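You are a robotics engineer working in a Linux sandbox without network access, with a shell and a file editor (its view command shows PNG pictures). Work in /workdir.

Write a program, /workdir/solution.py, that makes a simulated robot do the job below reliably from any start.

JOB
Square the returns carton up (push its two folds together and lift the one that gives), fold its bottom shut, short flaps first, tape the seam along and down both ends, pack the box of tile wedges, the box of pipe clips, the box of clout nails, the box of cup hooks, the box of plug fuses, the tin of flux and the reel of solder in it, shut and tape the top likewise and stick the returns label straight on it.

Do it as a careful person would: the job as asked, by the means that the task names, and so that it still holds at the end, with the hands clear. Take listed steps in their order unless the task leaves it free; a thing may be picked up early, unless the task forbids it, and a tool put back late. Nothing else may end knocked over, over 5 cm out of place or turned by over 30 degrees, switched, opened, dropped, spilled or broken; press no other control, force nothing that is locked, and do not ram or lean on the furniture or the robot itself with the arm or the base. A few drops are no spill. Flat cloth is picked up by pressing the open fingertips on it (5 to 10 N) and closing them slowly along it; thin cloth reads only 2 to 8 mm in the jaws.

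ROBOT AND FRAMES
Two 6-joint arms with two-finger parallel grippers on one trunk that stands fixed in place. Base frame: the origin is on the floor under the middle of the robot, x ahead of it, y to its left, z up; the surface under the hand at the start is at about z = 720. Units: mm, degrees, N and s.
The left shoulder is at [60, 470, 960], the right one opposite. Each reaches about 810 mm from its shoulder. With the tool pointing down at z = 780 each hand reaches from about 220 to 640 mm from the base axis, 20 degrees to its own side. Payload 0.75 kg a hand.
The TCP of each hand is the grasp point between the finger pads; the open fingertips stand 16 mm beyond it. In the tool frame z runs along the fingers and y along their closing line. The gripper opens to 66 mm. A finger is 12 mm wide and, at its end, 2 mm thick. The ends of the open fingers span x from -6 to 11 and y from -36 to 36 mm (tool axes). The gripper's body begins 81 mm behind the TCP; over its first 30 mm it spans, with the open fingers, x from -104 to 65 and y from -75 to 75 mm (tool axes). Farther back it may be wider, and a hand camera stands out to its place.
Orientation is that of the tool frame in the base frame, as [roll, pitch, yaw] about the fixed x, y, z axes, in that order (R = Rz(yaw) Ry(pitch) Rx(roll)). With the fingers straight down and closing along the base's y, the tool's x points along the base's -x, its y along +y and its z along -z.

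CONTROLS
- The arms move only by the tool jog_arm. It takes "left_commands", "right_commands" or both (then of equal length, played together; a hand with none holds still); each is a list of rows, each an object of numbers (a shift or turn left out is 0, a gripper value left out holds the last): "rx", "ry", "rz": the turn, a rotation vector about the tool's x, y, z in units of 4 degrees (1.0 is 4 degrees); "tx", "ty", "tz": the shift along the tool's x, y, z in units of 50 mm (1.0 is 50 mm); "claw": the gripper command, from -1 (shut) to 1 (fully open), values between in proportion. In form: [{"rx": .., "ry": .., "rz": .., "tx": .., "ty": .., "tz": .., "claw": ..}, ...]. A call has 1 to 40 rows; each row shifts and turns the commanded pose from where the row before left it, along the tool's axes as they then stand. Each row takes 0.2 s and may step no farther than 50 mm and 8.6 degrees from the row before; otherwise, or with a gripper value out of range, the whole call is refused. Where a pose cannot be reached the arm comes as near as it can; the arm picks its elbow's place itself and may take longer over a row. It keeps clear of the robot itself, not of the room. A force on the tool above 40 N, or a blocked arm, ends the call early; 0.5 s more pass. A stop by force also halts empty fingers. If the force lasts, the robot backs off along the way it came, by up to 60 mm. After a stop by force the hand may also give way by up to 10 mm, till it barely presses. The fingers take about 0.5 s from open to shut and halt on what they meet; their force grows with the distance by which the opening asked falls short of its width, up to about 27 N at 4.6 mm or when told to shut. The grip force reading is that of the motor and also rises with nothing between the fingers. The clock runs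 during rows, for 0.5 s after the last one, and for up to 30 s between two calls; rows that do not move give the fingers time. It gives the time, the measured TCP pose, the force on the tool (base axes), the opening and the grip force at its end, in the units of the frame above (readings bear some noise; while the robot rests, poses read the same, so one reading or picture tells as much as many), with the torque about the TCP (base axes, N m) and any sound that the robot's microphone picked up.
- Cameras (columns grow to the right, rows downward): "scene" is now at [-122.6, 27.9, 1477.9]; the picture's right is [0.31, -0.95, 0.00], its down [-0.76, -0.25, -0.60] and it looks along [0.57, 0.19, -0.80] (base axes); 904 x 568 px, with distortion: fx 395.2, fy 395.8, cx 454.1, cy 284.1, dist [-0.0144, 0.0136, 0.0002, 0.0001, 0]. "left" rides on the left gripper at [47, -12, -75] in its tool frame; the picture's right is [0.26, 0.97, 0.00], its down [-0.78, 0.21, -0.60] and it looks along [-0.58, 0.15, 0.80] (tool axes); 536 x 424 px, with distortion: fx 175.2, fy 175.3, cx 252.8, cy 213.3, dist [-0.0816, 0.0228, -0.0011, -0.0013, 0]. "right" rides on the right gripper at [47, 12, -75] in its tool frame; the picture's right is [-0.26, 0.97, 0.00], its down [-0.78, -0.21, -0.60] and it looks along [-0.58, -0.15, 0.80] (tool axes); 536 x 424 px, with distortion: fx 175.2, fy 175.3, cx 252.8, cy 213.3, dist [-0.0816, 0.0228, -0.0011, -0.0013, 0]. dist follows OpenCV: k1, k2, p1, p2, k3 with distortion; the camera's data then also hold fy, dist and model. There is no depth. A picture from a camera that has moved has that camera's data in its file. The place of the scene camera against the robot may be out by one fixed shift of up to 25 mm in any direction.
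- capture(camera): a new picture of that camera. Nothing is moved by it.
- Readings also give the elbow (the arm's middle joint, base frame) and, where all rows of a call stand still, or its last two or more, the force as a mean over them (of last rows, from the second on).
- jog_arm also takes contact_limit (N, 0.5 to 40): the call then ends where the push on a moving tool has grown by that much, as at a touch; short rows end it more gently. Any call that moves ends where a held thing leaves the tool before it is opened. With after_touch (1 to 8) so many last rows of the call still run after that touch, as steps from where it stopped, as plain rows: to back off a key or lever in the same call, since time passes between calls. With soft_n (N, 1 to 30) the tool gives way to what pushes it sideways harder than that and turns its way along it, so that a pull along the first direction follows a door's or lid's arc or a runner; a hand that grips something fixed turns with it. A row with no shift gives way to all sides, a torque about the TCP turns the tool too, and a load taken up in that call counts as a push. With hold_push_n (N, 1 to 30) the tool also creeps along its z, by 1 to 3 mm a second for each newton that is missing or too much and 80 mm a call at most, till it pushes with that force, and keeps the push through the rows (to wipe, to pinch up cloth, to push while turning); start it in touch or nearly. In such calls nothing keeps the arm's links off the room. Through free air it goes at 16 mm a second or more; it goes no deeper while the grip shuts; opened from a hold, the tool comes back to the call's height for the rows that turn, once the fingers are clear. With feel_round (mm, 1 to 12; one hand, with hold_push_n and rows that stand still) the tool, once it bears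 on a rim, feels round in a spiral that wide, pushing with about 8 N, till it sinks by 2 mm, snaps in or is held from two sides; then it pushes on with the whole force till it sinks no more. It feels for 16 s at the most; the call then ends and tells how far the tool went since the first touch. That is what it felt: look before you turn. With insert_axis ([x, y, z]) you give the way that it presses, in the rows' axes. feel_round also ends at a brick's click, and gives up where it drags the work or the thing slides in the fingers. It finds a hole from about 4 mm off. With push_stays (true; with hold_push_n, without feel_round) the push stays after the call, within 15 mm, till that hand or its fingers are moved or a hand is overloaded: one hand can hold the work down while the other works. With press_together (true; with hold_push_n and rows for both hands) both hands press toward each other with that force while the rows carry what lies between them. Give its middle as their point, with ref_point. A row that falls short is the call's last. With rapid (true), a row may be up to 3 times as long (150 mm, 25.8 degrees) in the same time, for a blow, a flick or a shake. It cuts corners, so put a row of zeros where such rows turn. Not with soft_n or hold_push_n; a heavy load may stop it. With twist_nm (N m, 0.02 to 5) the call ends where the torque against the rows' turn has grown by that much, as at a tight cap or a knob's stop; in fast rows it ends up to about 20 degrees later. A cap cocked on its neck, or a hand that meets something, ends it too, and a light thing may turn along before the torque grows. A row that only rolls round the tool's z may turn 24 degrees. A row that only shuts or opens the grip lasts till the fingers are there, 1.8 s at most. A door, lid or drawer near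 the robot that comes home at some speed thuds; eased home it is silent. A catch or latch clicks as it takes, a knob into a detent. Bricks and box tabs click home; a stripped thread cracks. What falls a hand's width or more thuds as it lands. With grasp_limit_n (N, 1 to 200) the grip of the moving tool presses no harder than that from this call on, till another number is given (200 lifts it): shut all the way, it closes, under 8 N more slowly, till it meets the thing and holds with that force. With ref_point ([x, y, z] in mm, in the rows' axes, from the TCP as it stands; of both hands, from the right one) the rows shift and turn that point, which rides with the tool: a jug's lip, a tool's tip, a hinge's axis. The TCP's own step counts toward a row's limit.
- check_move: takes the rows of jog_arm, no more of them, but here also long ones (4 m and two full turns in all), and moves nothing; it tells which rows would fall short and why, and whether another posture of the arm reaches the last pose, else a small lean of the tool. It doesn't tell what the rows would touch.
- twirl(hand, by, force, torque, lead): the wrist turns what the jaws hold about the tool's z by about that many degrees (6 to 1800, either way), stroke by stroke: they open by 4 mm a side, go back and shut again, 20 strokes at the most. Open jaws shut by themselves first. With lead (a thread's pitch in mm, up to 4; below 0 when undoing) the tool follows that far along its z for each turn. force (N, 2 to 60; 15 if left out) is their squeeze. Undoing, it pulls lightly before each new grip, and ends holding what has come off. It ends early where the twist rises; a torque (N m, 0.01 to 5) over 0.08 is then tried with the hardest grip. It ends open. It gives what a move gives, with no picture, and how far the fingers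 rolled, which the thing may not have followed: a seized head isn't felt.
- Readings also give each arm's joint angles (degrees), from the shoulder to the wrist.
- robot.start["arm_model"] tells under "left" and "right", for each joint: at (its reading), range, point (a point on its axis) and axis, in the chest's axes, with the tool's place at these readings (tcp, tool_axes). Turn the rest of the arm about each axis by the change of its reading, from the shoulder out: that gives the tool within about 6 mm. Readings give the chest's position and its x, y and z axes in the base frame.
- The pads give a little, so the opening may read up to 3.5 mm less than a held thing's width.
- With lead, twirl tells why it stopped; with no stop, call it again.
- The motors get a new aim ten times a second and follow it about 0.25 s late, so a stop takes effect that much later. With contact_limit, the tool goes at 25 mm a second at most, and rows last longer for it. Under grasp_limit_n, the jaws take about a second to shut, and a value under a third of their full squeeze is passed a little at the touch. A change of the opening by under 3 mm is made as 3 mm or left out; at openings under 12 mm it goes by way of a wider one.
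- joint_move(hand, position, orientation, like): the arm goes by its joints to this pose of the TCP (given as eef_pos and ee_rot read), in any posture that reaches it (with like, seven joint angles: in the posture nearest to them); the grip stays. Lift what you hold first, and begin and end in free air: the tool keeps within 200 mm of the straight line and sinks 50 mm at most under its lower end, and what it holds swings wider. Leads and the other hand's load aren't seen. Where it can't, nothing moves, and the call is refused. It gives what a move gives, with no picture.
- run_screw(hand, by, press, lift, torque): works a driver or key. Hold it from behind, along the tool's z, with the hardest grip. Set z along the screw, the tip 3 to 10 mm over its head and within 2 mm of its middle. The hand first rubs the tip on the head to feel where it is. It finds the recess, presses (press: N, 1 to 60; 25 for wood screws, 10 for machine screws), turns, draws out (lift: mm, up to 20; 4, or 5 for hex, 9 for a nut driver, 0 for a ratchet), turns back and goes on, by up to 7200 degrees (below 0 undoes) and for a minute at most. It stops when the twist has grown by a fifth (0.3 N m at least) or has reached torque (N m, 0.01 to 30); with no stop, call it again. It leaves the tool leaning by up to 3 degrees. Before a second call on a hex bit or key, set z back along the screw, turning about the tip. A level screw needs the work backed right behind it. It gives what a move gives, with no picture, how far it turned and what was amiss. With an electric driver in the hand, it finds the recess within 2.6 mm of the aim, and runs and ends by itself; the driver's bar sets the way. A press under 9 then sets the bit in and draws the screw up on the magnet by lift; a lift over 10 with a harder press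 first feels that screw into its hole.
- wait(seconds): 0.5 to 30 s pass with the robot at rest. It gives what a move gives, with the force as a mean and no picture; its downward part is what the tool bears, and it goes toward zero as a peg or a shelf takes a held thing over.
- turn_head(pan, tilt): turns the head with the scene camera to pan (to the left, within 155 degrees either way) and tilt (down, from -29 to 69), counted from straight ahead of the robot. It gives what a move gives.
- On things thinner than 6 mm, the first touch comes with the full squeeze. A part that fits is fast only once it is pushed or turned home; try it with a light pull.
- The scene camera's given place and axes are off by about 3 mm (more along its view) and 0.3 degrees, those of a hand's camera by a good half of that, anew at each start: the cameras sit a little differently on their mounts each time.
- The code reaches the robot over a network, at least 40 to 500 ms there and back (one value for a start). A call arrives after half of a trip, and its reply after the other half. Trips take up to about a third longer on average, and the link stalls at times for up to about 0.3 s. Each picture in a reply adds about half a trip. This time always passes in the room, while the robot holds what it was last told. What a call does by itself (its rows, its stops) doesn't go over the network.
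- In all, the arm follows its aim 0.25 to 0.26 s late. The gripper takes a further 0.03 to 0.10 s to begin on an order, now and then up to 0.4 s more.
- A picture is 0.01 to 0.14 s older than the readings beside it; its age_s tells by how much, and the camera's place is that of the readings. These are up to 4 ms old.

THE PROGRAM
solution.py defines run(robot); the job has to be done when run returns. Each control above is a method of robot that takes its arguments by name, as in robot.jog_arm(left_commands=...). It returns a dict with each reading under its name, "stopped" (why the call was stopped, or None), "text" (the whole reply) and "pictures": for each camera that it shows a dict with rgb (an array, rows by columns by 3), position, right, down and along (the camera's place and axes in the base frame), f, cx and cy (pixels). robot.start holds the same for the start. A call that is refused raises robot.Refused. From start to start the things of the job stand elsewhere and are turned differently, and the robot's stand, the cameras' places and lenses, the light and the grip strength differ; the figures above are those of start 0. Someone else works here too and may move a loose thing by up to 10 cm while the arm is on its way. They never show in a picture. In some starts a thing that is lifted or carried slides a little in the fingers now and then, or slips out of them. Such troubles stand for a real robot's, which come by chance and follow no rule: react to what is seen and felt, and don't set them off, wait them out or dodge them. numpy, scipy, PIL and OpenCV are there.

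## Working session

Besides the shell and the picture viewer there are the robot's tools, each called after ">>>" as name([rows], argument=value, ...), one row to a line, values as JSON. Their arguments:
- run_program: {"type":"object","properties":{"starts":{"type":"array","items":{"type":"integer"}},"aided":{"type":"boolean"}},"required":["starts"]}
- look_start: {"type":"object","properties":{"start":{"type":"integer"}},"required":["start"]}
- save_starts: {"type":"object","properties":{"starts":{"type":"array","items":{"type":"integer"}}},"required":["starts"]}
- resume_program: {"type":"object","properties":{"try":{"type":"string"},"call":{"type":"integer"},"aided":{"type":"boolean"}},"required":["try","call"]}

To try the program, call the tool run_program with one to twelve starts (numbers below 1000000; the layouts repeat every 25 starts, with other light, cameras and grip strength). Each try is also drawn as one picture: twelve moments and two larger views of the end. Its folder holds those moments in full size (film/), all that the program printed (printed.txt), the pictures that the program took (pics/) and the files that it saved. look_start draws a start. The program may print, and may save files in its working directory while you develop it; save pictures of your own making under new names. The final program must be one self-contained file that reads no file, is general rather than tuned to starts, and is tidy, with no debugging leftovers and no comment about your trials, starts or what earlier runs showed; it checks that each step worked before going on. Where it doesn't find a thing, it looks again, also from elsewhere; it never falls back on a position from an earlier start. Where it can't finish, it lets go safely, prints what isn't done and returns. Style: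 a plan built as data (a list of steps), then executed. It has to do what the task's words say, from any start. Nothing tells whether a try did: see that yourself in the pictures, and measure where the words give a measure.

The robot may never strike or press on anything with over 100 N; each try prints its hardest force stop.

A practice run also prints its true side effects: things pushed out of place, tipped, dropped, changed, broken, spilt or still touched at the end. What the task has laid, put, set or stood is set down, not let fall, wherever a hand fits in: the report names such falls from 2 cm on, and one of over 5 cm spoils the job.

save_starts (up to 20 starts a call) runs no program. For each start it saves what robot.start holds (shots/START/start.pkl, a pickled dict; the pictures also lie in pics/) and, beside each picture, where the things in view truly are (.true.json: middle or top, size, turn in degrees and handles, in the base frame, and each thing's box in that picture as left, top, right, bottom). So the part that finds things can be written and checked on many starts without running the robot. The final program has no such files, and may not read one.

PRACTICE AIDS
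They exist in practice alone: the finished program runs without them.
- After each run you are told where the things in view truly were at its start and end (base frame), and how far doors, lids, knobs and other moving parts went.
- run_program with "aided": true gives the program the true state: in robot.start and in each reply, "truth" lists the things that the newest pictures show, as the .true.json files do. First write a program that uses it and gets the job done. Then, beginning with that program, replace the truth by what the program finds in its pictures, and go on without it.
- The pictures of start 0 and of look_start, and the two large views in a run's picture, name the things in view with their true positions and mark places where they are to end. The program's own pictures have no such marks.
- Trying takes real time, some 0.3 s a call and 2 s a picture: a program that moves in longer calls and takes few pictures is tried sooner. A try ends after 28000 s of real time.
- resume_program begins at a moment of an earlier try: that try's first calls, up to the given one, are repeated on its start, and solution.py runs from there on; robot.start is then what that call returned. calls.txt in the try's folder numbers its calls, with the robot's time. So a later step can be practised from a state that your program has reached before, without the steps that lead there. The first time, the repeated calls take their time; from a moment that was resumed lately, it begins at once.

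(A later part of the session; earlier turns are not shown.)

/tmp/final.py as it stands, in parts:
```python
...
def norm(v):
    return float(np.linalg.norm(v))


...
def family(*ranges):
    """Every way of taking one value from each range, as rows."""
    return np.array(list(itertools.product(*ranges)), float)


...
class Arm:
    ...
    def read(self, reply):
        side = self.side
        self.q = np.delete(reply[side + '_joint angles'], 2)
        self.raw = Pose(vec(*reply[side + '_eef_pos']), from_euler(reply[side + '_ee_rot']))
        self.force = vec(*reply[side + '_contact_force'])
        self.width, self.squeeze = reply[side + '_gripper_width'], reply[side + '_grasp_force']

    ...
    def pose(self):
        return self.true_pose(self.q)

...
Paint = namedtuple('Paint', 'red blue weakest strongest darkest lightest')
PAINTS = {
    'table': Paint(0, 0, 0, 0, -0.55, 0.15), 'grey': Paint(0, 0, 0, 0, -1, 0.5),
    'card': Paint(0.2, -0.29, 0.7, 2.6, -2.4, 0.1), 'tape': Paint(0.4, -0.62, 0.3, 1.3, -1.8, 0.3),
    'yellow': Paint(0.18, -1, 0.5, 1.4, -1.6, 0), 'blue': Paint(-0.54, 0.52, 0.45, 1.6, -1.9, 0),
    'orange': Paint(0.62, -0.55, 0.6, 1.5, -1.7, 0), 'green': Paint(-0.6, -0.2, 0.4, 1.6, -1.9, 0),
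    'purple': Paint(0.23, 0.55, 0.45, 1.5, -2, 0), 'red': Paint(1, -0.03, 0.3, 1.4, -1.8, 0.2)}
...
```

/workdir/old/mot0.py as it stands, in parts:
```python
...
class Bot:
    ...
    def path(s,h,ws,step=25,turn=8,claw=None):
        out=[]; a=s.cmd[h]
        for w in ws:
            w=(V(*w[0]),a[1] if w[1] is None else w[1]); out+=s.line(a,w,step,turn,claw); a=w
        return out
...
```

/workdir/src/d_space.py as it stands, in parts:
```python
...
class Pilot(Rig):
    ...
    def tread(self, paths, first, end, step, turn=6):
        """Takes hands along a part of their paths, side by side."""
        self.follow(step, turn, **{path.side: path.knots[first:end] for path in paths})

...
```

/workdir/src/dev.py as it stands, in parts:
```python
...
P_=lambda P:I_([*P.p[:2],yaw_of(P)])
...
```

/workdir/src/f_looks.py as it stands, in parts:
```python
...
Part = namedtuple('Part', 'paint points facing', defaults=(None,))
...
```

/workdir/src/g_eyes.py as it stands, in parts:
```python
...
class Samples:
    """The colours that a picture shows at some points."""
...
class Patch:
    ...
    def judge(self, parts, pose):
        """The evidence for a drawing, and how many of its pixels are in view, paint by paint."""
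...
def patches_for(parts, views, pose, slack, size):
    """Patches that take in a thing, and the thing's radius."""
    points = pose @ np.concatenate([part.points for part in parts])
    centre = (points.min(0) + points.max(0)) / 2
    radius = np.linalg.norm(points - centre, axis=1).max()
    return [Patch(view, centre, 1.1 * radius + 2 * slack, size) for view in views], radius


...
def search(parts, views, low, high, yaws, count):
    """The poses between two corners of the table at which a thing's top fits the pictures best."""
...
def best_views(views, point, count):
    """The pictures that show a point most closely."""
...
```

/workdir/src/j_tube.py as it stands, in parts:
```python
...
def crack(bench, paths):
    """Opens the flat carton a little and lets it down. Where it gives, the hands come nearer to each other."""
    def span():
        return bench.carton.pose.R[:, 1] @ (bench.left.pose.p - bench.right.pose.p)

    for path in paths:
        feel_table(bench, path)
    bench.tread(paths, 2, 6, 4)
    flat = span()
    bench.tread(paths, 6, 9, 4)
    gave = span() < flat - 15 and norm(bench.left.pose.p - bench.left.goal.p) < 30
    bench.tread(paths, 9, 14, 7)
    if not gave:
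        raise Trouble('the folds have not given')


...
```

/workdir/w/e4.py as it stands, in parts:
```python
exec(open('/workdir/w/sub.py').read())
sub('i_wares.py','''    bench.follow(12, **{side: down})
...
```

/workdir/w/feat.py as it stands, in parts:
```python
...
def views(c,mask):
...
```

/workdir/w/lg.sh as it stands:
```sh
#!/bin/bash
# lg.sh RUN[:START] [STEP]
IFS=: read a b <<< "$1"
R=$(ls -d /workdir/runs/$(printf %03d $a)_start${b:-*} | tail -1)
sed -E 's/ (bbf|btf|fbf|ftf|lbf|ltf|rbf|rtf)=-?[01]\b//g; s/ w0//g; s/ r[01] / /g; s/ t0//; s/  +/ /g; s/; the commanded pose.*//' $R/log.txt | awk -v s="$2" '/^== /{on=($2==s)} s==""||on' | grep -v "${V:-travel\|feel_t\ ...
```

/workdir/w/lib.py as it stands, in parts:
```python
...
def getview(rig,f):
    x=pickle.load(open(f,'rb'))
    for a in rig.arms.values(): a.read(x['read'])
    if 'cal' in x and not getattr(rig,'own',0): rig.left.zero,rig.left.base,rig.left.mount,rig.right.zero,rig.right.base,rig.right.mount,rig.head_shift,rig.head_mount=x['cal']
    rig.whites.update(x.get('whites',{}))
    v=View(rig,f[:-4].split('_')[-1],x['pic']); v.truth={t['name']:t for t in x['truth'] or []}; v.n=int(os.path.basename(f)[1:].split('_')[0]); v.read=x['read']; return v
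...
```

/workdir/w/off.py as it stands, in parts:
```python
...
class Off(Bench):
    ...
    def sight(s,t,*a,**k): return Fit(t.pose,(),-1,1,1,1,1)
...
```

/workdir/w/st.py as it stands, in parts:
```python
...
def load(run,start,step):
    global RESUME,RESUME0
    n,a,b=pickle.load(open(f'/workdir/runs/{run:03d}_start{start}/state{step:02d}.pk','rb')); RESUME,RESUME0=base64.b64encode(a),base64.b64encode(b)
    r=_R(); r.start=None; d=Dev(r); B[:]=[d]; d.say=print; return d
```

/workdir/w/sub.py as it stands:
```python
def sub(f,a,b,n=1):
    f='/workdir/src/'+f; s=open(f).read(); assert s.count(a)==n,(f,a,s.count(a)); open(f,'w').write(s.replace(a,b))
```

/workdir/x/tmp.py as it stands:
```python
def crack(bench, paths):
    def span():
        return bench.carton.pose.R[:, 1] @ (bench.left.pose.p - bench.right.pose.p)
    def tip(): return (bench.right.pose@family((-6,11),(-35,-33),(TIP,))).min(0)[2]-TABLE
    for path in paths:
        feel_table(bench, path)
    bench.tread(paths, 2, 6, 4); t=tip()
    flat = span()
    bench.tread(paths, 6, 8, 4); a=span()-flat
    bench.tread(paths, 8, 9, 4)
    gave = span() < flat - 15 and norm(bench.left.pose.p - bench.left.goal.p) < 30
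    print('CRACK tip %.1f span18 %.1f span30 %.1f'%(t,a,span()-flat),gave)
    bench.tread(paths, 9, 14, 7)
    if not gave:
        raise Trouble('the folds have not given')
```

```bash
cd /workdir; python3 - <<'Q'
exec(open('/workdir/w/sub.py').read())
sub('j_tube.py',"""    bench.tread(paths, 6, 9, 4)
""","""    bench.tread(paths, 6, 8, 4)
    if span() < flat - 5.5:
        bench.tread(paths, 8, 9, 4)
""")
Q
V='travel\|feel_t\|back_out\|grip [LR]\|^ \[[0-9]*[slr]\]$\|pin\|peek' w/lg.sh 121:276 0; cat src/g_eyes.py | sed -n 1,206p
```

```text
== 0 find the things n=0 t=0 cpu=1
 [6s] C 350,-133,722 y-90 bw=178
 calibrated 10224
 [57s] bw=178
 carton 360,-144,0 -> 346,-132,1 0 q0.94
 find returns label 25 673,-364,-27 q0.58 m1.17 p0.70 err -3,5,0
 find tape gun 25 332,-547,24 q0.56 m1.20 p0.64 err 0,1,1
 find box of tile wedges 25 614,194,80 q0.51 m1.18 p0.59 err -4,1,1
 find box of pipe clips 25 264,171,98 q0.57 m1.22 p0.66 err -3,2,1
 find box of clout nails 25 581,-31,41 q0.62 m0.90 p0.56 err -1,3,-1
 find box of cup hooks 25 371,198,40 q0.68 m1.39 p0.78 err -2,2,0
 find box of plug fuses 25 474,254,52 q0.69 m1.15 p0.67 err -3,3,0
 leads tin of flux 25 []
 leads tin of flux 31 []
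!! find the things: the tin of flux is nowhere to be seen
 [77s] C 350,-133,722 y-90 bw=178
 calibrated 10935
 [128s] bw=178
 carton 360,-144,0 -> 347,-133,1 0 q0.94
 find returns label 25 674,-363,-26 q0.61 m1.22 p0.69 err -2,6,1
 find tape gun 25 334,-547,24 q0.56 m1.20 p0.61 err 2,1,1
 find box of tile wedges 25 615,194,80 q0.52 m1.19 p0.58 err -3,1,1
 find box of pipe clips 25 265,170,98 q0.59 m1.07 p0.52 err -2,1,1
 find box of clout nails 25 581,-31,41 q0.61 m0.92 p0.52 err -1,3,-1
 find box of cup hooks 25 372,197,40 q0.69 m1.38 p0.75 err -1,1,0
 find box of plug fuses 25 475,253,53 q0.68 m1.21 p0.69 err -2,2,1
 leads tin of flux 25 []
 find tin of flux 25 317,58,128 q0.58 m0.63 p0.68 err -1,1,0
 find reel of solder 25 387,280,-2 q0.90 m1.59 p0.87 err -3,0,0
 [147s] C 350,-133,722 y-90 bw=178
 carton 347,-133,1 -> 347,-133,1 0 q0.94


# ---------------------------------------------------------------- finding things

TABLE_GRID = grid(vec(300, -420, TABLE), np.arange(0, 750, 8)[:, None] * Y, np.arange(0, 380, 8)[:, None] * X)


def table_colour(views):
    colours = np.concatenate([sample(view.rgb, view.project(TABLE_GRID)).reshape(-1, 3) for view in views]).astype(float)
    grey = colours[colours.max(1) < 1.4 * colours.min(1)]
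    return np.median(grey[grey[:, 1] > 0.55 * np.percentile(grey[:, 1], 90)], 0)


def unhidden(view):
    """Which pixels of a picture show neither the arms nor the robot's slab."""
    height, width = view.rgb.shape[:2]
    ground = view.on_level(np.mgrid[2:width:4, 2:height:4].T, SLAB.pose.p[2] + SLAB.half[2])
    free = (ground[..., 0] > SLAB.pose.p[0] + SLAB.half[0] + 4) | (view.pose.p[0] > 175)
    free = cv2.resize(free.astype(np.uint8), (width, height), interpolation=cv2.INTER_NEAREST)
    for side, (centres, radii) in view.arms.items():
        local = view.pose.local(centres)
        sizes = view.matrix[0, 0] * (radii + 4) * np.linalg.norm(local, axis=1) / np.maximum(local[:, 2], 1) ** 2
        some = slice(2 * len(FINGER) if side == view.camera else None)
        for pixel, size in zip(view.project(centres)[some], sizes[some]):
            if pixel[0] > -999 and size < 200:
                cv2.circle(free, pixel.round().astype(int).tolist(), round(size), 0, -1)
    if view.camera in SIDES:
        free[int(0.8 * height):] = 0
    return free


class Samples:
    """The colours that a picture shows at some points."""

    def __init__(self, view, points):
        pixels = view.project(points)
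        self.seen = sample(view.free, pixels, cv2.INTER_NEAREST).astype(np.float32)
        for box in view.screens:
            self.seen[screens(box, view.pose.p, points)] = 0
        red, green, blue = np.moveaxis(np.log((sample(view.rgb, pixels) + np.float32(4)) / np.float32(view.white + 4)), -1, 0)
        self.red, self.blue, self.light = red - green, blue - green, (red + green + blue) / 3

    def unshaded(self, size):
        """A grid of samples with their brightness taken against the bare table, in squares of so many of them."""
        plain = (self.seen > 0) & (np.hypot(self.red, self.blue) < 0.25)
        if size < len(plain):
            coarse = np.where(plain, self.light, -1)[::4, ::4]
            table = cv2.resize(ndimage.percentile_filter(coarse, 85, size // 4), plain.shape[::-1])
        else:
            table = np.percentile(self.light[plain], 70) if plain.mean() > 0.05 else 0
        self.light -= np.clip(table, -1, 0.3)
        return self

    def likeness(self, name):
        paint = PAINTS[name]
        strength = (self.red * paint.red + self.blue * paint.blue) / (paint.red ** 2 + paint.blue ** 2 + 1e-9)
        strength = np.clip(strength, paint.weakest, paint.strongest)
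        spread = 0.07 + 0.15 * np.hypot(self.red, self.blue) + 0.04 * np.maximum(-self.light, 0)
        off = np.hypot(self.red - strength * paint.red, self.blue - strength * paint.blue) / spread
        shade = (self.light - np.clip(self.light, paint.darkest, paint.lightest)) / 0.2
        return np.exp(-off ** 2 - shade ** 2)

    def evidence(self, name):
        """From 1 where the paint shows to -1 where something else does; 0 where nothing can be told."""
        if name is None:
            return 0 * self.seen
        if name in PAINTS:
            return self.seen * (2 * self.likeness(name) - 1)
        middle, span = SHADES[name]
        shade = (self.light - middle) / span
        if name in ('dark', 'sooty'):
            shade = np.minimum(shade, 3.5 - 10 * np.hypot(self.red, self.blue))
        return self.seen * np.clip(shade, -1, 1)


class Patch:
    """A picture redrawn as seen straight toward a spot, to hold drawings of a thing against."""

    def __init__(self, view, centre, radius, size):
        self.pose = Pose(view.pose.p, frame(centre - view.pose.p, x=view.pose.R[:, 0] + 0.01))
        depth = norm(centre - view.pose.p)
        span = min(radius / depth, 1.4)
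        ticks = np.linspace(-span, span, size)[:, None] * depth
        self.samples = Samples(view, grid(centre, ticks * self.pose.R[:, 0], ticks * self.pose.R[:, 1])).unshaded(size)
        self.size, self.scale = size, (size - 1) / 2 / span
        self.names, self.maps = [None], self.samples.evidence(None).reshape(1, -1)

    def draw(self, parts, pose):
        canvas, eye = np.zeros((self.size, self.size), np.uint8), pose.local(self.pose.p)
        local = (self.pose.inverse() @ pose) @ np.concatenate([part.points for part in parts])
        pixels = (16 * (self.scale * local[:, :2] / np.maximum(local[:, 2:], 10) + (self.size - 1) / 2)).astype(np.int32)
        for paint, points, facing in parts:
            outline, pixels = pixels[:len(points)], pixels[len(points):]
            if paint not in self.names:
                self.names.append(paint)
                self.maps = np.vstack([self.maps, self.samples.evidence(paint).ravel()])
            if facing is None or (eye - points[0]) @ facing > 0:
                cv2.fillConvexPoly(canvas, cv2.convexHull(outline), self.names.index(paint), shift=4)
        return canvas.ravel()

    def judge(self, parts, pose):
        """The evidence for a drawing, and how many of its pixels are in view, paint by paint."""
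        canvas = self.draw(parts, pose)
        inside = np.flatnonzero(canvas)
        paints = canvas[inside]
        return np.array([np.bincount(paints, weights, len(self.names))[1:]
                         for weights in (self.maps[paints, inside], self.samples.seen.ravel()[inside], None)])


POOR = 0.15
Fit = namedtuple('Fit', 'pose shape quality merit proof seen weight')


def patches_for(parts, views, pose, slack, size):
    """Patches that take in a thing, and the thing's radius."""
    points = pose @ np.concatenate([part.points for part in parts])
    centre = (points.min(0) + points.max(0)) / 2
    radius = np.linalg.norm(points - centre, axis=1).max()
    return [Patch(view, centre, 1.1 * radius + 2 * slack, size) for view in views], radius


def verdict(patches, parts, pose, shape=()):
    """How well a drawing suits some patches: its quality goes by the worst paint and its merit by all of them.

    A paint that hardly shows counts for little, and the quality allows for those that show in patches only.
    The proof is how clearly the first paint does show in the best picture."""
    evidence, seen, total = np.array([patch.judge(parts, pose) for patch in patches]).swapaxes(0, 1)
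    doubt = 0.04 * seen.sum() + 1
    marks = (evidence.sum(0) + doubt / 2) / (seen.sum(0) + doubt)
    quality = (marks + 0.45 * np.isin(patches[0].names[1:], PATCHY)).min()
    proof = (evidence[:, 0] / (seen[:, 0] + 0.04 * total.sum(1) + 1)).max()
    return Fit(pose, tuple(shape), quality, marks.mean() + marks.min(), proof, (seen.sum(1) / (total.sum(1) + 1)).max(),
               evidence.sum(1) @ [patch.scale ** -2 for patch in patches])


def sure(seen):
    """Whether a Fit leaves no doubt that the thing is there."""
    return seen.seen > 0.5 and seen.quality > POOR and seen.merit > 0.6 and seen.proof > 0.25


def fit(parts_of, views, pose, shape=(), slack=12, size=150, leash=math.inf):
    """The pose in a given one's level, and the shape numbers, at which a thing's drawing suits the pictures best."""
    patches, radius = patches_for(parts_of(*shape), views, pose, slack, size)

    def misfit(x):
        evidence = sum(patch.judge(parts_of(*x[3:]), pose @ slid(*x[:3]))[0].sum() for patch in patches)
        return 1000 * max(norm(x[:2]) - leash, 0) - evidence

    x = vec(0, 0, 0, *shape)
    for step in (slack, slack / 3):
        simplex = x + step * np.vstack([0 * x, np.diag([1, 1, 60 / radius] + [0.5] * len(shape))])
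        x = optimize.minimize(misfit, x, method='Nelder-Mead', options={'initial_simplex': simplex, 'xatol': 0.25, 'fatol': 1e9}).x
    return verdict(patches, parts_of(*x[3:]), pose @ slid(*x[:3]), x[3:])


def top_view(parts):
    """Spots of a thing as seen from above, and of the table round it: paint, x, y and height."""
    tops = [(part, cv2.convexHull(part.points[:, :2].astype(np.float32))) for part in parts
            if part.facing is None or part.facing[2] > 0]
    points = np.concatenate([part.points for part in parts])[:, :2]
    low, high = points.min(0), points.max(0)
    pitch = math.sqrt(np.prod(high - low) / 70)
    spots = []
    for x, y in itertools.product(*(np.linspace(a - 1.5 * pitch, b + 1.5 * pitch, round((b - a) / pitch) + 4)
                                    for a, b in zip(low, high))):
        depths = [cv2.pointPolygonTest(hull, (x, y), True) for _, hull in tops]
        over = [part for (part, _), depth in zip(tops, depths) if depth >= 0]
        if over and over[-1].paint:
            spots.append((over[-1].paint, x, y, over[-1].points[:, 2].max()))
        elif not over and -2 * pitch < max(depths) < -0.9 * pitch:
            spots.append(('table', x, y, 0))
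    return spots


def search(parts, views, low, high, yaws, count):
    """The poses between two corners of the table at which a thing's top fits the pictures best."""
    spots, cell = top_view(parts), 4
    border = math.ceil(max(math.hypot(x, y) for _, x, y, _ in spots) / cell)
    rows, columns = (math.ceil((b - a) / cell) for a, b in zip(low, high))
    plane = grid(vec(*low, TABLE), cell * np.arange(-border, columns + border)[:, None] * Y,
                 cell * np.arange(-border, rows + border)[:, None] * X)
    maps = {}
    for height in {spot[3] for spot in spots}:
        samples = [Samples(view, plane + height * Z).unshaded(36) for view in views]
        for paint in {spot[0] for spot in spots if spot[3] == height}:
            mean = sum(s.evidence(paint) for s in samples) / (0.5 + sum(s.seen for s in samples))
            weight = (0.25 if paint in ('table', 'light') else 1) / sum(spot[0] == paint for spot in spots) ** 0.7
            maps[paint, height] = weight * cv2.blur(mean, (2, 2))
    scores = np.zeros((len(yaws), rows, columns), np.float32)
    for score, yaw in zip(scores, yaws):
        for paint, x, y, height in spots:
            i, j = border + np.round(rot_z(yaw)[:2, :2] @ (x, y) / cell).astype(int)
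            score += maps[paint, height][i:i + rows, j:j + columns]
    best = scores.max(0)
    peaks = sorted(np.argwhere(best == ndimage.maximum_filter(best, 9)).tolist(), key=lambda at: -best[at[0], at[1]])
    return [on_table(low[0] + cell * i, low[1] + cell * j, yaws[scores[:, i, j].argmax()]) for i, j in peaks[:count]]


def best_views(views, point, count):
    """The pictures that show a point most closely."""
    def detail(view):
        around = point + family((-25, 25), (-25, 25), (0,))
        steep = -unit(point - view.pose.p)[2]
        return Samples(view, around).seen.mean() ** 2 * steep * view.matrix[0, 0] / norm(point - view.pose.p)

    return sorted(views, key=detail)[-count:]
```

```bash
cd /workdir; cat w/st.py; cat w/z.py | head -40; ls runs/121_start276 | head -50; V='zzz' w/lg.sh 116:276 0 | grep -i "flux\|calib"
```

```text
# load(run,start,step) -> Dev bench at that state (offline)
exec(open('/workdir/w/lib.py').read())
import base64
LAST=ONCE=0; RESUME=RESUME0=b''
os.chdir('/workdir/w/dry'); exec(open('/workdir/src/dev.py').read())
def load(run,start,step):
    global RESUME,RESUME0
    n,a,b=pickle.load(open(f'/workdir/runs/{run:03d}_start{start}/state{step:02d}.pk','rb')); RESUME,RESUME0=base64.b64encode(a),base64.b64encode(b)
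    r=_R(); r.start=None; d=Dev(r); B[:]=[d]; d.say=print; return d
# z.py RUN[:start] cols px width point|gun|left|right pats... : upright zoomed views -> w/m.jpg ; a pat like 5:216 switches the start
exec(open('/workdir/w/lib.py').read())
def zoom(v,P,width,px,g=0.7):
    d=unit(P-v.pose.p); r=unit(np.cross(d,Z)); dn=np.cross(d,r); a=np.linspace(-width/2,width/2,px)[:,None]
    im=sample(v.rgb,v.project(grid(P,a*r,a*dn)),cv2.INTER_CUBIC)[:,:,::-1]; im=(255*(im/255.)**g).astype(np.uint8).copy()
    cv2.putText(im,f'{v.n}{v.camera[0]}',(3,14),0,0.5,(0,255,255),1); return im
if __name__=='__main__':
    run,cols,px,width,pt=sys.argv[1],int(sys.argv[2]),int(sys.argv[3]),float(sys.argv[4]),sys.argv[5]; rig=fakerig(); ims=[]
    rn,_,st=run.partition(':')
    for pat in sys.argv[6:]:
        if ':' in pat: st,pat=pat.split(':')
        d=f'/workdir/runs/{int(rn):03d}_start{st}' if st else int(rn)
        for v in getviews(rig,d,'%03d_*'%int(pat) if pat.isdigit() else pat):
            if pt.startswith('gun'):
                P=rig.right.true_pose(v.joints['right'])@tips_at((60,0,-22),rot_y(-32)@DOWN).inverse()@(225,-24,0)
            elif pt in SIDES: P=rig.arms[pt].true_pose(v.joints[pt])@(0,0,16)
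            else: P=vec(*map(float,pt.split(',')))
            ims.append(zoom(v,P,width,px))
    tile(ims,cols)
c006_scene.pkl
c008_left.pkl
c010_left.pkl
c012_left.pkl
c014_left.pkl
c016_left.pkl
c018_left.pkl
c020_left.pkl
c022_left.pkl
c024_left.pkl
c026_left.pkl
c028_left.pkl
c030_left.pkl
c033_right.pkl
c035_right.pkl
c037_right.pkl
c039_right.pkl
c041_right.pkl
c043_right.pkl
c045_right.pkl
c047_right.pkl
c049_right.pkl
c051_right.pkl
c053_right.pkl
c055_right.pkl
c057_scene.pkl
c059_left.pkl
c062_left.pkl
c065_left.pkl
c068_left.pkl
c071_right.pkl
c074_right.pkl
c077_scene.pkl
c079_left.pkl
c081_left.pkl
c083_left.pkl
c085_left.pkl
c087_left.pkl
c089_left.pkl
c091_left.pkl
c093_left.pkl
c095_left.pkl
c097_left.pkl
c099_left.pkl
c101_left.pkl
c104_right.pkl
c106_right.pkl
c108_right.pkl
c110_right.pkl
c112_right.pkl
 calibrated 10696
 leads tin of flux 25 []
 find tin of flux 25 316,58,131 q0.57 m0.70 p0.64 err -2,1,0
```

```bash
cd /workdir; cat src/f_looks.py
```

```text
# ---------------------------------------------------------------- what things look like

# A paint is a hue (log red and log blue over green), and ranges of its strength and of its log brightness,
# all against the colour of the table.
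Paint = namedtuple('Paint', 'red blue weakest strongest darkest lightest')
PAINTS = {
    'table': Paint(0, 0, 0, 0, -0.55, 0.15), 'grey': Paint(0, 0, 0, 0, -1, 0.5),
    'card': Paint(0.2, -0.29, 0.7, 2.6, -2.4, 0.1), 'tape': Paint(0.4, -0.62, 0.3, 1.3, -1.8, 0.3),
    'yellow': Paint(0.18, -1, 0.5, 1.4, -1.6, 0), 'blue': Paint(-0.54, 0.52, 0.45, 1.6, -1.9, 0),
    'orange': Paint(0.62, -0.55, 0.6, 1.5, -1.7, 0), 'green': Paint(-0.6, -0.2, 0.4, 1.6, -1.9, 0),
    'purple': Paint(0.23, 0.55, 0.45, 1.5, -2, 0), 'red': Paint(1, -0.03, 0.3, 1.4, -1.8, 0.2)}
PATCHY = ('grey', 'light', 'print', 'yellow', 'blue', 'orange', 'green', 'purple')
# A shade is the log brightness at which it begins, and how much farther it is beyond doubt.
SHADES = {'pale': (-0.18, 0.35), 'print': (-0.35, 0.35), 'light': (-0.5, 0.25),
          'dim': (-0.22, -0.42), 'dark': (-0.5, -0.35), 'sooty': (-0.3, -0.35)}
Part = namedtuple('Part', 'paint points facing', defaults=(None,))


def drum(x, y, radius, zs):
    return np.array([[x + radius * c, y + radius * s, z] for c, s in map(cos_sin, range(0, 360, 20)) for z in zs])


def corners(box):
    return box.pose @ (family((-1, 1), (-1, 1), (-1, 1)) * box.half)


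def plate(length, width, z):
    return family((-length / 2, length / 2), (-width / 2, width / 2), (z,))


def box_parts(size, paint):
    """A small box: coloured ends, and a white top and sides with a dark band along them."""
    length, width, top = size
    ends = (-length / 2, length / 2)
    return [Part(paint, family(ends, (-width / 2, width / 2), (0, top))),
            *(Part(name, family(ends, (s * width / 2,), (f * top, top - f * top)), s * Y)
              for s in (1, -1) for name, f in ((None, 0), ('dim', 0.3))),
            Part(None, plate(length, width, top), Z), Part('pale', plate(length - 4, width - 4, top), Z),
            Part(None, plate(length, 0.52 * width, top), Z), Part('dim', plate(length, 0.4 * width, top), Z)]


def tin_parts(size, paint):
    radius, top = size[0] / 2, size[2]
    return [Part(paint, drum(0, 0, radius, (0, top - 6))), Part(None, drum(0, 0, radius, (top - 6, top))),
            Part('grey', drum(0, 0, radius - 2, (top,))), Part(None, plate(37, 22, top), Z), Part(paint, plate(33, 17, top), Z)]


def reel_parts(size, paint):
    """A reel is told from a shadow by its label and by lighter spots all round it."""
    radius, top = size[0] / 2, size[2]
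    return [Part(paint, drum(0, 0, radius, (0, 2))),
            *(Part('light', drum(*(radius + 12) * vec(*cos_sin(bearing)), 6, (0,))) for bearing in range(0, 360, 45)),
            Part(None, drum(0, 0, radius - 3, (2, top - 2))), Part(paint, drum(0, 0, radius, (top - 2, top))),
            Part(None, plate(42, 19, top)), Part('print', plate(38, 14, top))]


# The gun lies on its side; its axes start on the table under the handle, with x toward the nose.
GUN_LIFT = 29.0
GUN_PARTS = [Part('red', family((-58, 68), (-11, 11), (14, 44))), Part('dim', drum(235, -34, 11, (4, 54))),
             Part('tape', drum(131, 25, 54, (4, 54))), Part(None, drum(131, 25, 53, (54,))),
             Part('red', drum(131, 25, 37, (55,)))]
# The label's axes start under its middle, with x toward the feeder that it stands out from.
LABEL_LIFT = 75.0
LABEL_PARTS = [Part('dark', family((-25, 83), (-59, 59), (0, LABEL_LIFT - 1))), Part('pale', plate(114, 76, LABEL_LIFT), Z),
               Part(None, plate(100, 64, LABEL_LIFT), Z)]


def tube_parts(angle):
    """The carton lying open-ended on its front wall, with its side walls raised by an angle toward -y."""
    c, s = cos_sin(abs(angle))
    ring = np.array([(120, 2), (-120, 2), (-120 - 170 * c - 2 * s, 6 + 170 * s), (120 - 170 * c + 2 * s, 6 + 170 * s)])
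    return [Part('card', np.array([(x, y, z + dz) for x in (-reach, reach) for y, z in (ring[i - 1], ring[i]) for dz in (-2, 2)]))
            for i, reach in enumerate((133, 137, 133, 137))]


def carton_parts(top, folds):
    """The standing carton. What it holds, and its label, are left undrawn."""
    carton = Carton(WORLD, top)
    parts = [Part('card', family((-HALF_LENGTH, HALF_LENGTH), (-HALF_WIDTH, HALF_WIDTH), (0, top - 2)))]
    for flap, fold in folds.items():
        half = HALF_WIDTH - 2 if flap in SHORT else HALF_LENGTH - 1
        parts.append(Part('card', carton.flap(flap, min(fold, 90)) @ family((0,), (-half, half), (0, FLAP - 2))))
    return parts + [Part(None, family((-100, 100), (-68, 68), (25, top)))] * (top == UPRIGHT)
```

```bash
cd /workdir; python3 w/z.py 121:276 6 210 220 318,57,745 57 8 10 12 14 16 18 20 22 24 26 28 30 59 62 65 68 71
```

```text
(630, 1260, 3)
```

View /workdir/w/m.jpg

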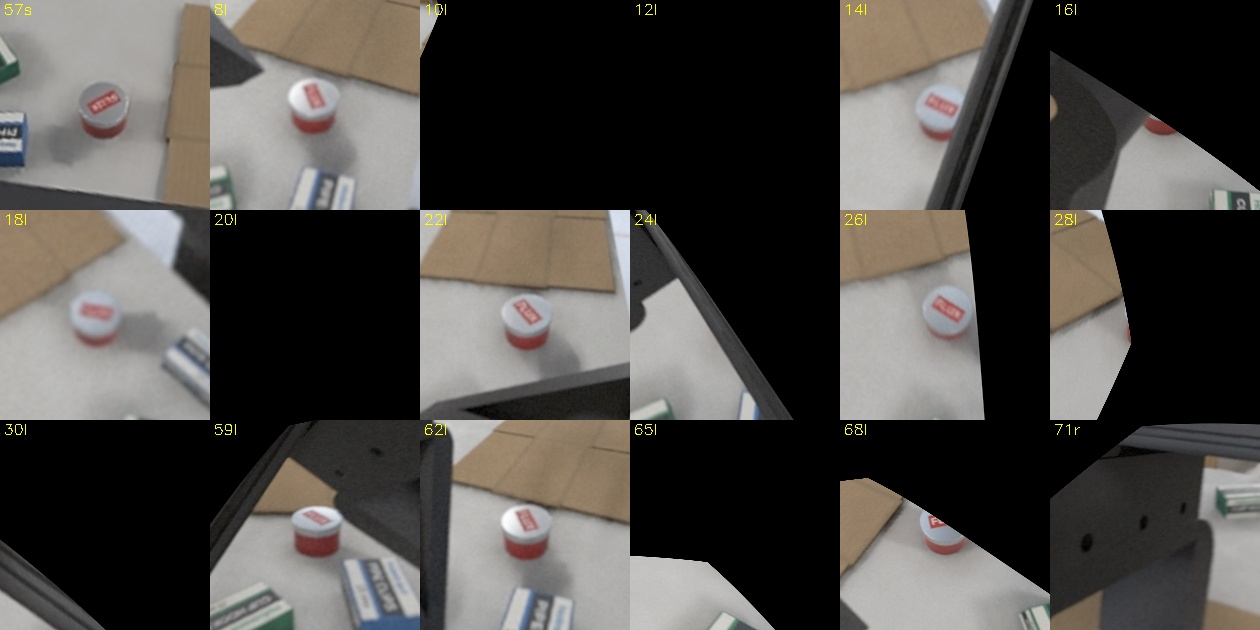

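```bash
cd /workdir; cat w/lib.py; cat w/t89.py
```

```text
import glob,pickle,sys,os
for f in sorted(glob.glob('/workdir/src/[a-z]_*.py')): exec(compile(open(f).read(),f,'exec'))
np.set_printoptions(linewidth=200,suppress=True,precision=2)
def rundir(run): return run if isinstance(run,str) else sorted(glob.glob(f'/workdir/runs/{int(run):03d}_*'))[-1]
def recs(run):
    f=open(rundir(run)+'/rec.pk','rb')
    while True:
        try: yield pickle.load(f)
        except EOFError: return
class _R: pass
def fakerig(start=None):
    r=_R(); r.start=start or pickle.load(open('/workdir/shots/7/start.pkl','rb')); return Rig(r)
def getview(rig,f):
    x=pickle.load(open(f,'rb'))
    for a in rig.arms.values(): a.read(x['read'])
    if 'cal' in x and not getattr(rig,'own',0): rig.left.zero,rig.left.base,rig.left.mount,rig.right.zero,rig.right.base,rig.right.mount,rig.head_shift,rig.head_mount=x['cal']
    rig.whites.update(x.get('whites',{}))
    v=View(rig,f[:-4].split('_')[-1],x['pic']); v.truth={t['name']:t for t in x['truth'] or []}; v.n=int(os.path.basename(f)[1:].split('_')[0]); v.read=x['read']; return v
def getviews(rig,run,pat='*'): return [getview(rig,f) for f in sorted(glob.glob(f'{rundir(run)}/c{pat}.pkl'))]
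def tile(ims,cols,f='/workdir/w/m.jpg'):
    H=max(i.shape[0] for i in ims); W=max(i.shape[1] for i in ims); ims=[cv2.copyMakeBorder(i,0,H-i.shape[0],0,W-i.shape[1],0) for i in ims]
    while len(ims)%cols: ims.append(ims[0]*0)
    im=np.vstack([np.hstack(ims[i:i+cols]) for i in range(0,len(ims),cols)]); cv2.imwrite(f,im); print(im.shape)
import json
def picview(rig,run,name):
    f=sorted(glob.glob(f'/workdir/runs/{run}/pics/{name}*.png'))[0]; d=json.load(open(f[:-4]+'.json')); d['rgb']=cv2.imread(f)[:,:,::-1].copy()
    v=View(rig,f[:-4].split('_')[-1],d); v.n=int(os.path.basename(f).split('_')[0]); return v
# recall of leads on saved views: python3 t89.py part
exec(open('/workdir/w/st.py').read())
import re
part=int(sys.argv[1]); dirs=[d for r in(106,104,97,95) for d in sorted(glob.glob(f'/workdir/runs/{r:03d}_start*'))]
seen=set(); dd=[]
for d in dirs:
    s=int(d.split('start')[1])
    if s not in seen: seen.add(s); dd.append(d)
from collections import Counter
N=Counter()
def test(b,th,views,t,tag):
    keep=th.pose; th.pose=None; L=Bench.leads(b,th,views,None); th.pose=keep
    k='none' if not L else None
    if L:
        f=b.sight(th,views,L[0].pose); ok=[t is not None and norm((l.pose.p-t)[:2])<20 for l in L[:2]]
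        k=('sure' if sure(f) and sure(L[0]) else 'lead') if ok[0] else 'FALSE' if sure(f) else 'second' if any(ok) else 'falselead'
    kind='gone' if t is None else tag[2][:5]; N[kind,k]+=1
    if k=="FALSE" or kind=="surve" and k not in("sure","lead") or kind=='scene' and k in('none','falselead'): print(tag,th.name,k,t,[P_(f.pose)+' q%.2f m%.2f p%.2f s%.2f'%f[2:6] for f in L[:2]],flush=True)
for d in dd[part::2]:
    run,start=int(d.split('/')[-1][:3]),int(d.split('start')[1]); log=open(d+'/log.txt').read(); steps={int(a):int(n) for a,n in re.findall(r'^== (\d+) .* n=(\d+)',log,re.M)}
    if 1 not in steps: continue
    b=load(run,start,1); fs=[f for f in sorted(glob.glob(d+'/c*.pkl')) if int(os.path.basename(f)[1:4])<=57]
    b.own=1; views=[getview(b,f) for f in fs[1:]]; views=views[-1:]+views[:-1]
    things=(b.label,b.gun,*b.wares); P={t:t.pose for t in things}
    for t in things: t.pose=None
    for th in things:
        test(b,th,views,P[th].p.round(),(run,start,'survey')); th.pose=P[th]
    for st in (8,15):
        if st+1 not in steps: continue
        b=load(run,start,st); b.own=1; fs=[f for f in sorted(glob.glob(d+'/c*.pkl')) if steps[st]<int(os.path.basename(f)[1:4])<=steps[st+1]]
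        sc=getview(b,[f for f in fs if 'scene' in f][0])
        for th in (b.gun,*b.wares): test(b,th,[sc],None if getattr(th,'slot',0) else th.pose.p.round(),(run,start,f'scene{st}'))
print(sorted(N.items()))
```

```bash
cd /workdir; cat > w/t120.py <<'Q'
exec(open('/workdir/w/st.py').read())
run,start=121,276; d=f'/workdir/runs/{run}_start{start}'
b=load(run,start,1); fs=[f for f in sorted(glob.glob(d+'/c*.pkl')) if int(os.path.basename(f)[1:4])<=57]
b.own=1; views=[getview(b,f) for f in fs[1:]]; views=views[-1:]+views[:-1]
th=b.wares[5]; P=th.pose; print(P_(P))
for v in best_views(views,P@th.middle,6)+views[:1]:
    f=b.sight(th,[v]); ps,_=patches_for(th.parts,[v],P,6,110); e,s,t=ps[0].judge(th.parts,f.pose)
    S=Samples(v,(P@family((-5,0,5),(-20,-16,16,20),(34,)))[None])
    print(v.n,P_(f.pose),'q%.2f m%.2f p%.2f s%.2f'%f[2:6],ps[0].names[1:],e/(s+1),'lid',np.median(S.red),np.median(S.blue),np.median(S.light))
th.pose=None
for some in (views[:1],views):
    poses=search(th.parts,some,*th.area,th.yaws,20); print([P_(p) for p in poses[:8]])
    for p in poses[:3]:
        f=b.sight(th,views,p,slack=12,size=70); print('  ',P_(f.pose),'q%.2f m%.2f p%.2f s%.2f'%f[2:6])
Q
python3 w/t120.py
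```

```text
316,58,129
51 316,59,131 q0.67 m0.98 p0.64 s1.00 ['red', 'grey'] [0.69 0.42] lid -0.029733784 0.039608296 -0.17192897
47 318,60,131 q0.60 m0.94 p0.57 s1.00 ['red', 'grey'] [0.61 0.41] lid -0.024084173 0.036874287 0.26744315
18 314,58,122 q0.04 m-0.50 p0.18 s1.00 ['red', 'grey'] [ 0.2  -0.49] lid -0.07457326 0.10087745 0.052310713
57 316,57,131 q0.72 m1.00 p0.69 s1.00 ['red', 'grey'] [0.73 0.42] lid -0.030489296 0.041514874 -0.31090903
8 315,59,134 q0.55 m0.70 p0.52 s1.00 ['red', 'grey'] [0.55 0.26] lid -0.02372751 0.043236747 0.20406476
22 317,59,126 q0.36 m0.14 p0.52 s1.00 ['red', 'grey'] [ 0.55 -0.15] lid -0.041969717 0.06582917 0.045033496
57 316,57,131 q0.72 m1.00 p0.69 s1.00 ['red', 'grey'] [0.73 0.42] lid -0.030489296 0.041514874 -0.31090903
['318,60,135', '286,44,135', '466,336,0', '210,64,75', '210,272,75', '210,252,90', '498,32,165', '482,52,165']
   316,58,129 q0.51 m0.34 p0.67 s1.00
   284,47,129 q-0.61 m-0.67 p-0.38 s1.00
   458,331,21 q-0.66 m-0.80 p-0.41 s1.00
['318,60,135', '474,72,165', '442,96,150', '498,128,105', '518,168,120', '466,104,60', '414,52,150', '690,-40,30']
   316,58,129 q0.51 m0.34 p0.67 s1.00
   470,97,-169 q-0.90 m-0.89 p-0.91 s1.00
   434,97,156 q-0.91 m-0.90 p-0.92 s1.00
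```

```bash
cd /workdir; grep -n "'grey'" src/*.py; cat > w/t121.py <<'Q'
exec(open('/workdir/w/st.py').read())
part=int(sys.argv[1])
dirs=[d for r in(121,116,115,113,112) for d in sorted(glob.glob(f'/workdir/runs/{r:03d}_start*'))]
seen=set(); dd=[]
for d in dirs:
    s=int(d.split('start')[1])
    if s not in seen and os.path.exists(d+'/state01.pk') and os.path.exists(d+'/c057_scene.pkl'): seen.add(s); dd.append(d)
for d in dd[part::2]:
    run,start=int(d.split('/')[-1][:3]),int(d.split('start')[1])
    b=load(run,start,1); fs=[f for f in sorted(glob.glob(d+'/c*.pkl')) if int(os.path.basename(f)[1:4])<=57]
    b.own=1; views=[getview(b,f) for f in fs[1:]]; views=views[-1:]+views[:-1]
    th=b.wares[5]; P=th.pose; o=[]
    for g in (Paint(0,0,0,0,-1,0.5),Paint(-0.6,0.8,0,0.13,-1,0.5)):
        PAINTS['grey']=g
        f=b.sight(th,views,P,slack=12,size=70); f2=b.sight(th,views[:1],P); o.append('q%.2f m%.2f | sc q%.2f m%.2f d%.1f'%(*f[2:4],*f2[2:4],norm(f.pose.p-P.p)))
    print(start,*o,sep='   ',flush=True)
Q
(python3 w/t121.py 0 > w/o0.txt &  python3 w/t121.py 1 > w/o1.txt; wait); cat w/o0.txt w/o1.txt | sort -k3 | head -24; cat w/o0.txt w/o1.txt | wc -l; cat w/o0.txt w/o1.txt | sort -k9 | head -5
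```

```text
src/f_looks.py:9:    'table': Paint(0, 0, 0, 0, -0.55, 0.15), 'grey': Paint(0, 0, 0, 0, -1, 0.5),
src/f_looks.py:14:PATCHY = ('grey', 'light', 'print', 'yellow', 'blue', 'orange', 'green', 'purple')
src/f_looks.py:47:            Part('grey', drum(0, 0, radius - 2, (top,))), Part(None, plate(37, 22, top), Z), Part(paint, plate(33, 17, top), Z)]
276   q0.46 m0.33 | sc q0.72 m1.00 d0.5   q0.46 m1.12 | sc q0.72 m1.47 d0.2
265   q0.62 m0.81 | sc q0.78 m1.26 d0.4   q0.62 m1.33 | sc q0.77 m1.36 d0.3
277   q0.72 m0.86 | sc q0.57 m0.58 d0.6   q0.71 m0.87 | sc q0.57 m0.58 d0.7
191   q0.68 m0.89 | sc q0.80 m1.11 d0.4   q0.68 m1.40 | sc q0.80 m1.16 d0.2
278   q0.66 m0.90 | sc q0.79 m1.27 d0.3   q0.66 m1.38 | sc q0.79 m1.42 d0.2
263   q0.63 m0.92 | sc q0.76 m1.47 d0.4   q0.64 m1.40 | sc q0.75 m1.53 d0.5
294   q0.62 m0.97 | sc q0.75 m1.23 d0.6   q0.63 m1.36 | sc q0.76 m1.55 d0.7
215   q0.63 m1.03 | sc q0.76 m1.02 d0.7   q0.63 m1.33 | sc q0.76 m1.18 d0.6
199   q0.70 m1.05 | sc q0.80 m1.21 d0.2   q0.70 m1.43 | sc q0.80 m1.26 d0.1
289   q0.65 m1.09 | sc q0.79 m1.35 d0.4   q0.66 m1.41 | sc q0.79 m1.52 d0.3
243   q0.71 m1.09 | sc q0.81 m0.95 d0.6   q0.72 m1.34 | sc q0.82 m0.97 d0.2
213   q0.68 m1.10 | sc q0.78 m1.41 d0.4   q0.69 m1.48 | sc q0.78 m1.55 d0.7
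253   q0.64 m1.10 | sc q0.78 m1.42 d0.8   q0.64 m1.31 | sc q0.78 m1.50 d0.7
267   q0.71 m1.11 | sc q0.79 m0.99 d0.5   q0.71 m1.46 | sc q0.79 m1.01 d0.4
266   q0.71 m1.11 | sc q0.83 m1.04 d0.3   q0.71 m1.42 | sc q0.83 m1.08 d0.3
268   q0.73 m1.14 | sc q0.82 m0.99 d0.8   q0.72 m1.35 | sc q0.82 m0.98 d0.4
270   q0.69 m1.14 | sc q0.82 m1.08 d0.4   q0.68 m1.39 | sc q0.82 m1.13 d0.3
217   q0.73 m1.15 | sc q0.72 m0.81 d0.2   q0.74 m1.48 | sc q0.74 m0.84 d0.3
219   q0.53 m1.15 | sc q0.74 m1.51 d0.6   q0.51 m1.20 | sc q0.74 m1.55 d0.4
218   q0.72 m1.15 | sc q0.85 m1.05 d0.6   q0.72 m1.27 | sc q0.85 m1.05 d0.3
274   q0.77 m1.18 | sc q0.86 m1.36 d0.5   q0.76 m1.51 | sc q0.86 m1.37 d0.3
220   q0.70 m1.19 | sc q0.83 m1.16 d0.4   q0.70 m1.42 | sc q0.83 m1.17 d0.2
166   q0.66 m1.20 | sc q0.82 m1.17 d0.9   q0.68 m1.37 | sc q0.83 m1.20 d0.3
224   q0.75 m1.21 | sc q0.82 m1.39 d0.3   q0.75 m1.53 | sc q0.82 m1.44 d0.4
46
276   q0.46 m0.33 | sc q0.72 m1.00 d0.5   q0.46 m1.12 | sc q0.72 m1.47 d0.2
219   q0.53 m1.15 | sc q0.74 m1.51 d0.6   q0.51 m1.20 | sc q0.74 m1.55 d0.4
261   q0.63 m1.25 | sc q0.79 m1.13 d0.5   q0.62 m1.32 | sc q0.79 m1.14 d0.3
265   q0.62 m0.81 | sc q0.78 m1.26 d0.4   q0.62 m1.33 | sc q0.77 m1.36 d0.3
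215   q0.63 m1.03 | sc q0.76 m1.02 d0.7   q0.63 m1.33 | sc q0.76 m1.18 d0.6
```

```bash
cd /workdir; python3 - <<'Q'
exec(open('/workdir/w/sub.py').read())
sub('f_looks.py',"'grey': Paint(0, 0, 0, 0, -1, 0.5)","'tin': Paint(-0.6, 0.8, 0, 0.13, -1, 0.5)")
sub('f_looks.py',"PATCHY = ('grey',","PATCHY = ('tin',")
sub('f_looks.py',"Part('grey',","Part('tin',")
Q
cat > w/t122.py <<'Q'
exec(open('/workdir/w/st.py').read())
part=int(sys.argv[1])
dirs=[d for r in(121,116,115,113,112,111,107) for d in sorted(glob.glob(f'/workdir/runs/{r:03d}_start*'))]
seen=set(); dd=[]
for d in dirs:
    s=int(d.split('start')[1])
    if s not in seen and os.path.exists(d+'/state01.pk') and os.path.exists(d+'/c057_scene.pkl'): seen.add(s); dd.append(d)
for d in dd[part::2]:
    run,start=int(d.split('/')[-1][:3]),int(d.split('start')[1])
    try: b=load(run,start,1)
    except Exception as e: continue
    fs=[f for f in sorted(glob.glob(d+'/c*.pkl')) if int(os.path.basename(f)[1:4])<=57]
    b.own=1; views=[getview(b,f) for f in fs[1:]]; views=views[-1:]+views[:-1]
    for th in (b.label,b.gun,*b.wares):
        P=th.pose; f=b.sight(th,views,P,slack=12,size=70); g=b.sight(th,views[:1],P); S=Samples(views[0],(P@family((-5,0,5),(-20,-16,16,20),(34,)))[None])
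        print(run,start,th.name.split()[-1],'%.2f %.2f %.2f %.2f %.2f %.2f %.2f'%(*f[2:5],*g[2:6]),'lid %.2f %.2f %.2f'%(np.median(S.red),np.median(S.blue),np.median(S.light)) if 'flux' in th.name else '',flush=True)
Q
(python3 w/t122.py 0 > w/o0.txt &  python3 w/t122.py 1 > w/o1.txt; wait); cat w/o0.txt w/o1.txt > w/o.txt; wc -l w/o.txt; echo merit-all; sort -g -k5 w/o.txt | head -8; echo q-all;  sort -g -k4 w/o.txt | head -5; echo proof; sort -g -k6 w/o.txt | head -5; echo scene-q; awk '$10>0.6' w/o.txt | sort -g -k7 | head -8; echo scene-m;  awk '$10>0.6' w/o.txt | sort -g -k8 | head -8; grep flux w/o.txt | sort -g -k8 | head -4
```

```text
585 w/o.txt
merit-all
115 265 fuses 0.57 0.60 0.45 0.43 0.47 -0.14 1.00 
107 168 nails 0.32 0.64 0.70 0.65 1.42 0.80 1.00 
107 161 hooks 0.62 0.68 0.23 0.71 0.95 0.23 1.00 
111 184 gun 0.28 0.73 0.53 0.34 0.83 0.31 1.00 
111 178 gun 0.26 0.75 0.54 0.17 0.62 0.14 1.00 
111 179 hooks 0.55 0.76 0.20 0.71 1.41 0.57 1.00 
107 152 hooks 0.35 0.79 0.63 0.61 1.32 0.71 1.00 
113 224 fuses 0.65 0.79 0.29 0.73 1.41 0.52 1.00 
q-all
111 178 gun 0.26 0.75 0.54 0.17 0.62 0.14 1.00 
111 184 gun 0.28 0.73 0.53 0.34 0.83 0.31 1.00 
113 211 solder 0.29 0.90 0.82 0.90 1.57 0.87 1.00 
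115 261 solder 0.29 0.90 0.80 0.89 1.58 0.86 1.00 
107 161 solder 0.31 0.89 0.77 0.88 1.49 0.85 1.00 
proof
107 152 fuses 0.63 0.93 0.00 0.66 1.40 0.65 1.00 
107 161 fuses 0.70 1.11 0.00 0.75 1.27 0.43 1.00 
107 162 wedges 0.68 1.08 0.00 0.68 0.82 -0.06 1.00 
107 170 wedges 0.70 1.14 0.00 0.74 1.51 0.67 1.00 
111 177 fuses 0.59 0.96 0.00 0.66 1.38 0.58 1.00 
scene-q
111 178 gun 0.26 0.75 0.54 0.17 0.62 0.14 1.00 
107 160 nails 0.38 0.98 0.65 0.28 0.87 0.50 1.00 
112 222 gun 0.39 0.97 0.55 0.28 0.83 0.25 1.00 
116 289 gun 0.42 0.99 0.63 0.32 0.86 0.29 1.00 
111 184 gun 0.28 0.73 0.53 0.34 0.83 0.31 1.00 
115 260 nails 0.45 1.09 0.67 0.34 0.98 0.59 1.00 
121 185 nails 0.43 1.08 0.65 0.34 0.98 0.58 1.00 
107 161 gun 0.38 0.92 0.54 0.36 0.91 0.33 1.00 
scene-m
111 177 flux 0.77 0.93 0.78 0.38 0.28 0.74 1.00 lid 0.06 -0.04 -0.51
115 265 fuses 0.57 0.60 0.45 0.43 0.47 -0.14 1.00 
116 277 flux 0.71 0.87 0.74 0.57 0.58 0.76 1.00 lid 0.05 -0.02 -0.48
111 178 gun 0.26 0.75 0.54 0.17 0.62 0.14 1.00 
115 262 wedges 0.63 0.85 0.00 0.64 0.77 -0.08 1.00 
107 152 flux 0.70 1.10 0.70 0.73 0.80 0.73 1.00 lid 0.01 -0.01 -0.39
107 162 wedges 0.68 1.08 0.00 0.68 0.82 -0.06 1.00 
111 184 gun 0.28 0.73 0.53 0.34 0.83 0.31 1.00 
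111 177 flux 0.77 0.93 0.78 0.38 0.28 0.74 1.00 lid 0.06 -0.04 -0.51
116 277 flux 0.71 0.87 0.74 0.57 0.58 0.76 1.00 lid 0.05 -0.02 -0.48
107 152 flux 0.70 1.10 0.70 0.73 0.80 0.73 1.00 lid 0.01 -0.01 -0.39
113 217 flux 0.74 1.48 0.76 0.74 0.84 0.77 1.00 lid 0.04 0.02 -0.40
```

```bash
cd /workdir; python3 - <<'Q'
exec(open('/workdir/w/sub.py').read())
sub('f_looks.py',"Paint(-0.6, 0.8, 0, 0.13, -1, 0.5)","Paint(-0.6, 0.8, -0.06, 0.13, -1, 0.5)")
Q
cp -r src old/src_run122; cat src/[a-z]_*.py > solution.py; python3 -c "
import runpy,pickle
G=runpy.run_path('solution.py')
class R: start=pickle.load(open('/workdir/shots/7/start.pkl','rb'))
G['Bench'](R); print('ok')"; python3 -m pyflakes solution.py 2>&1 | head; wc solution.py
```

```text
ok
python3.13: No module named pyflakes
  2930  18464 142365 solution.py
```

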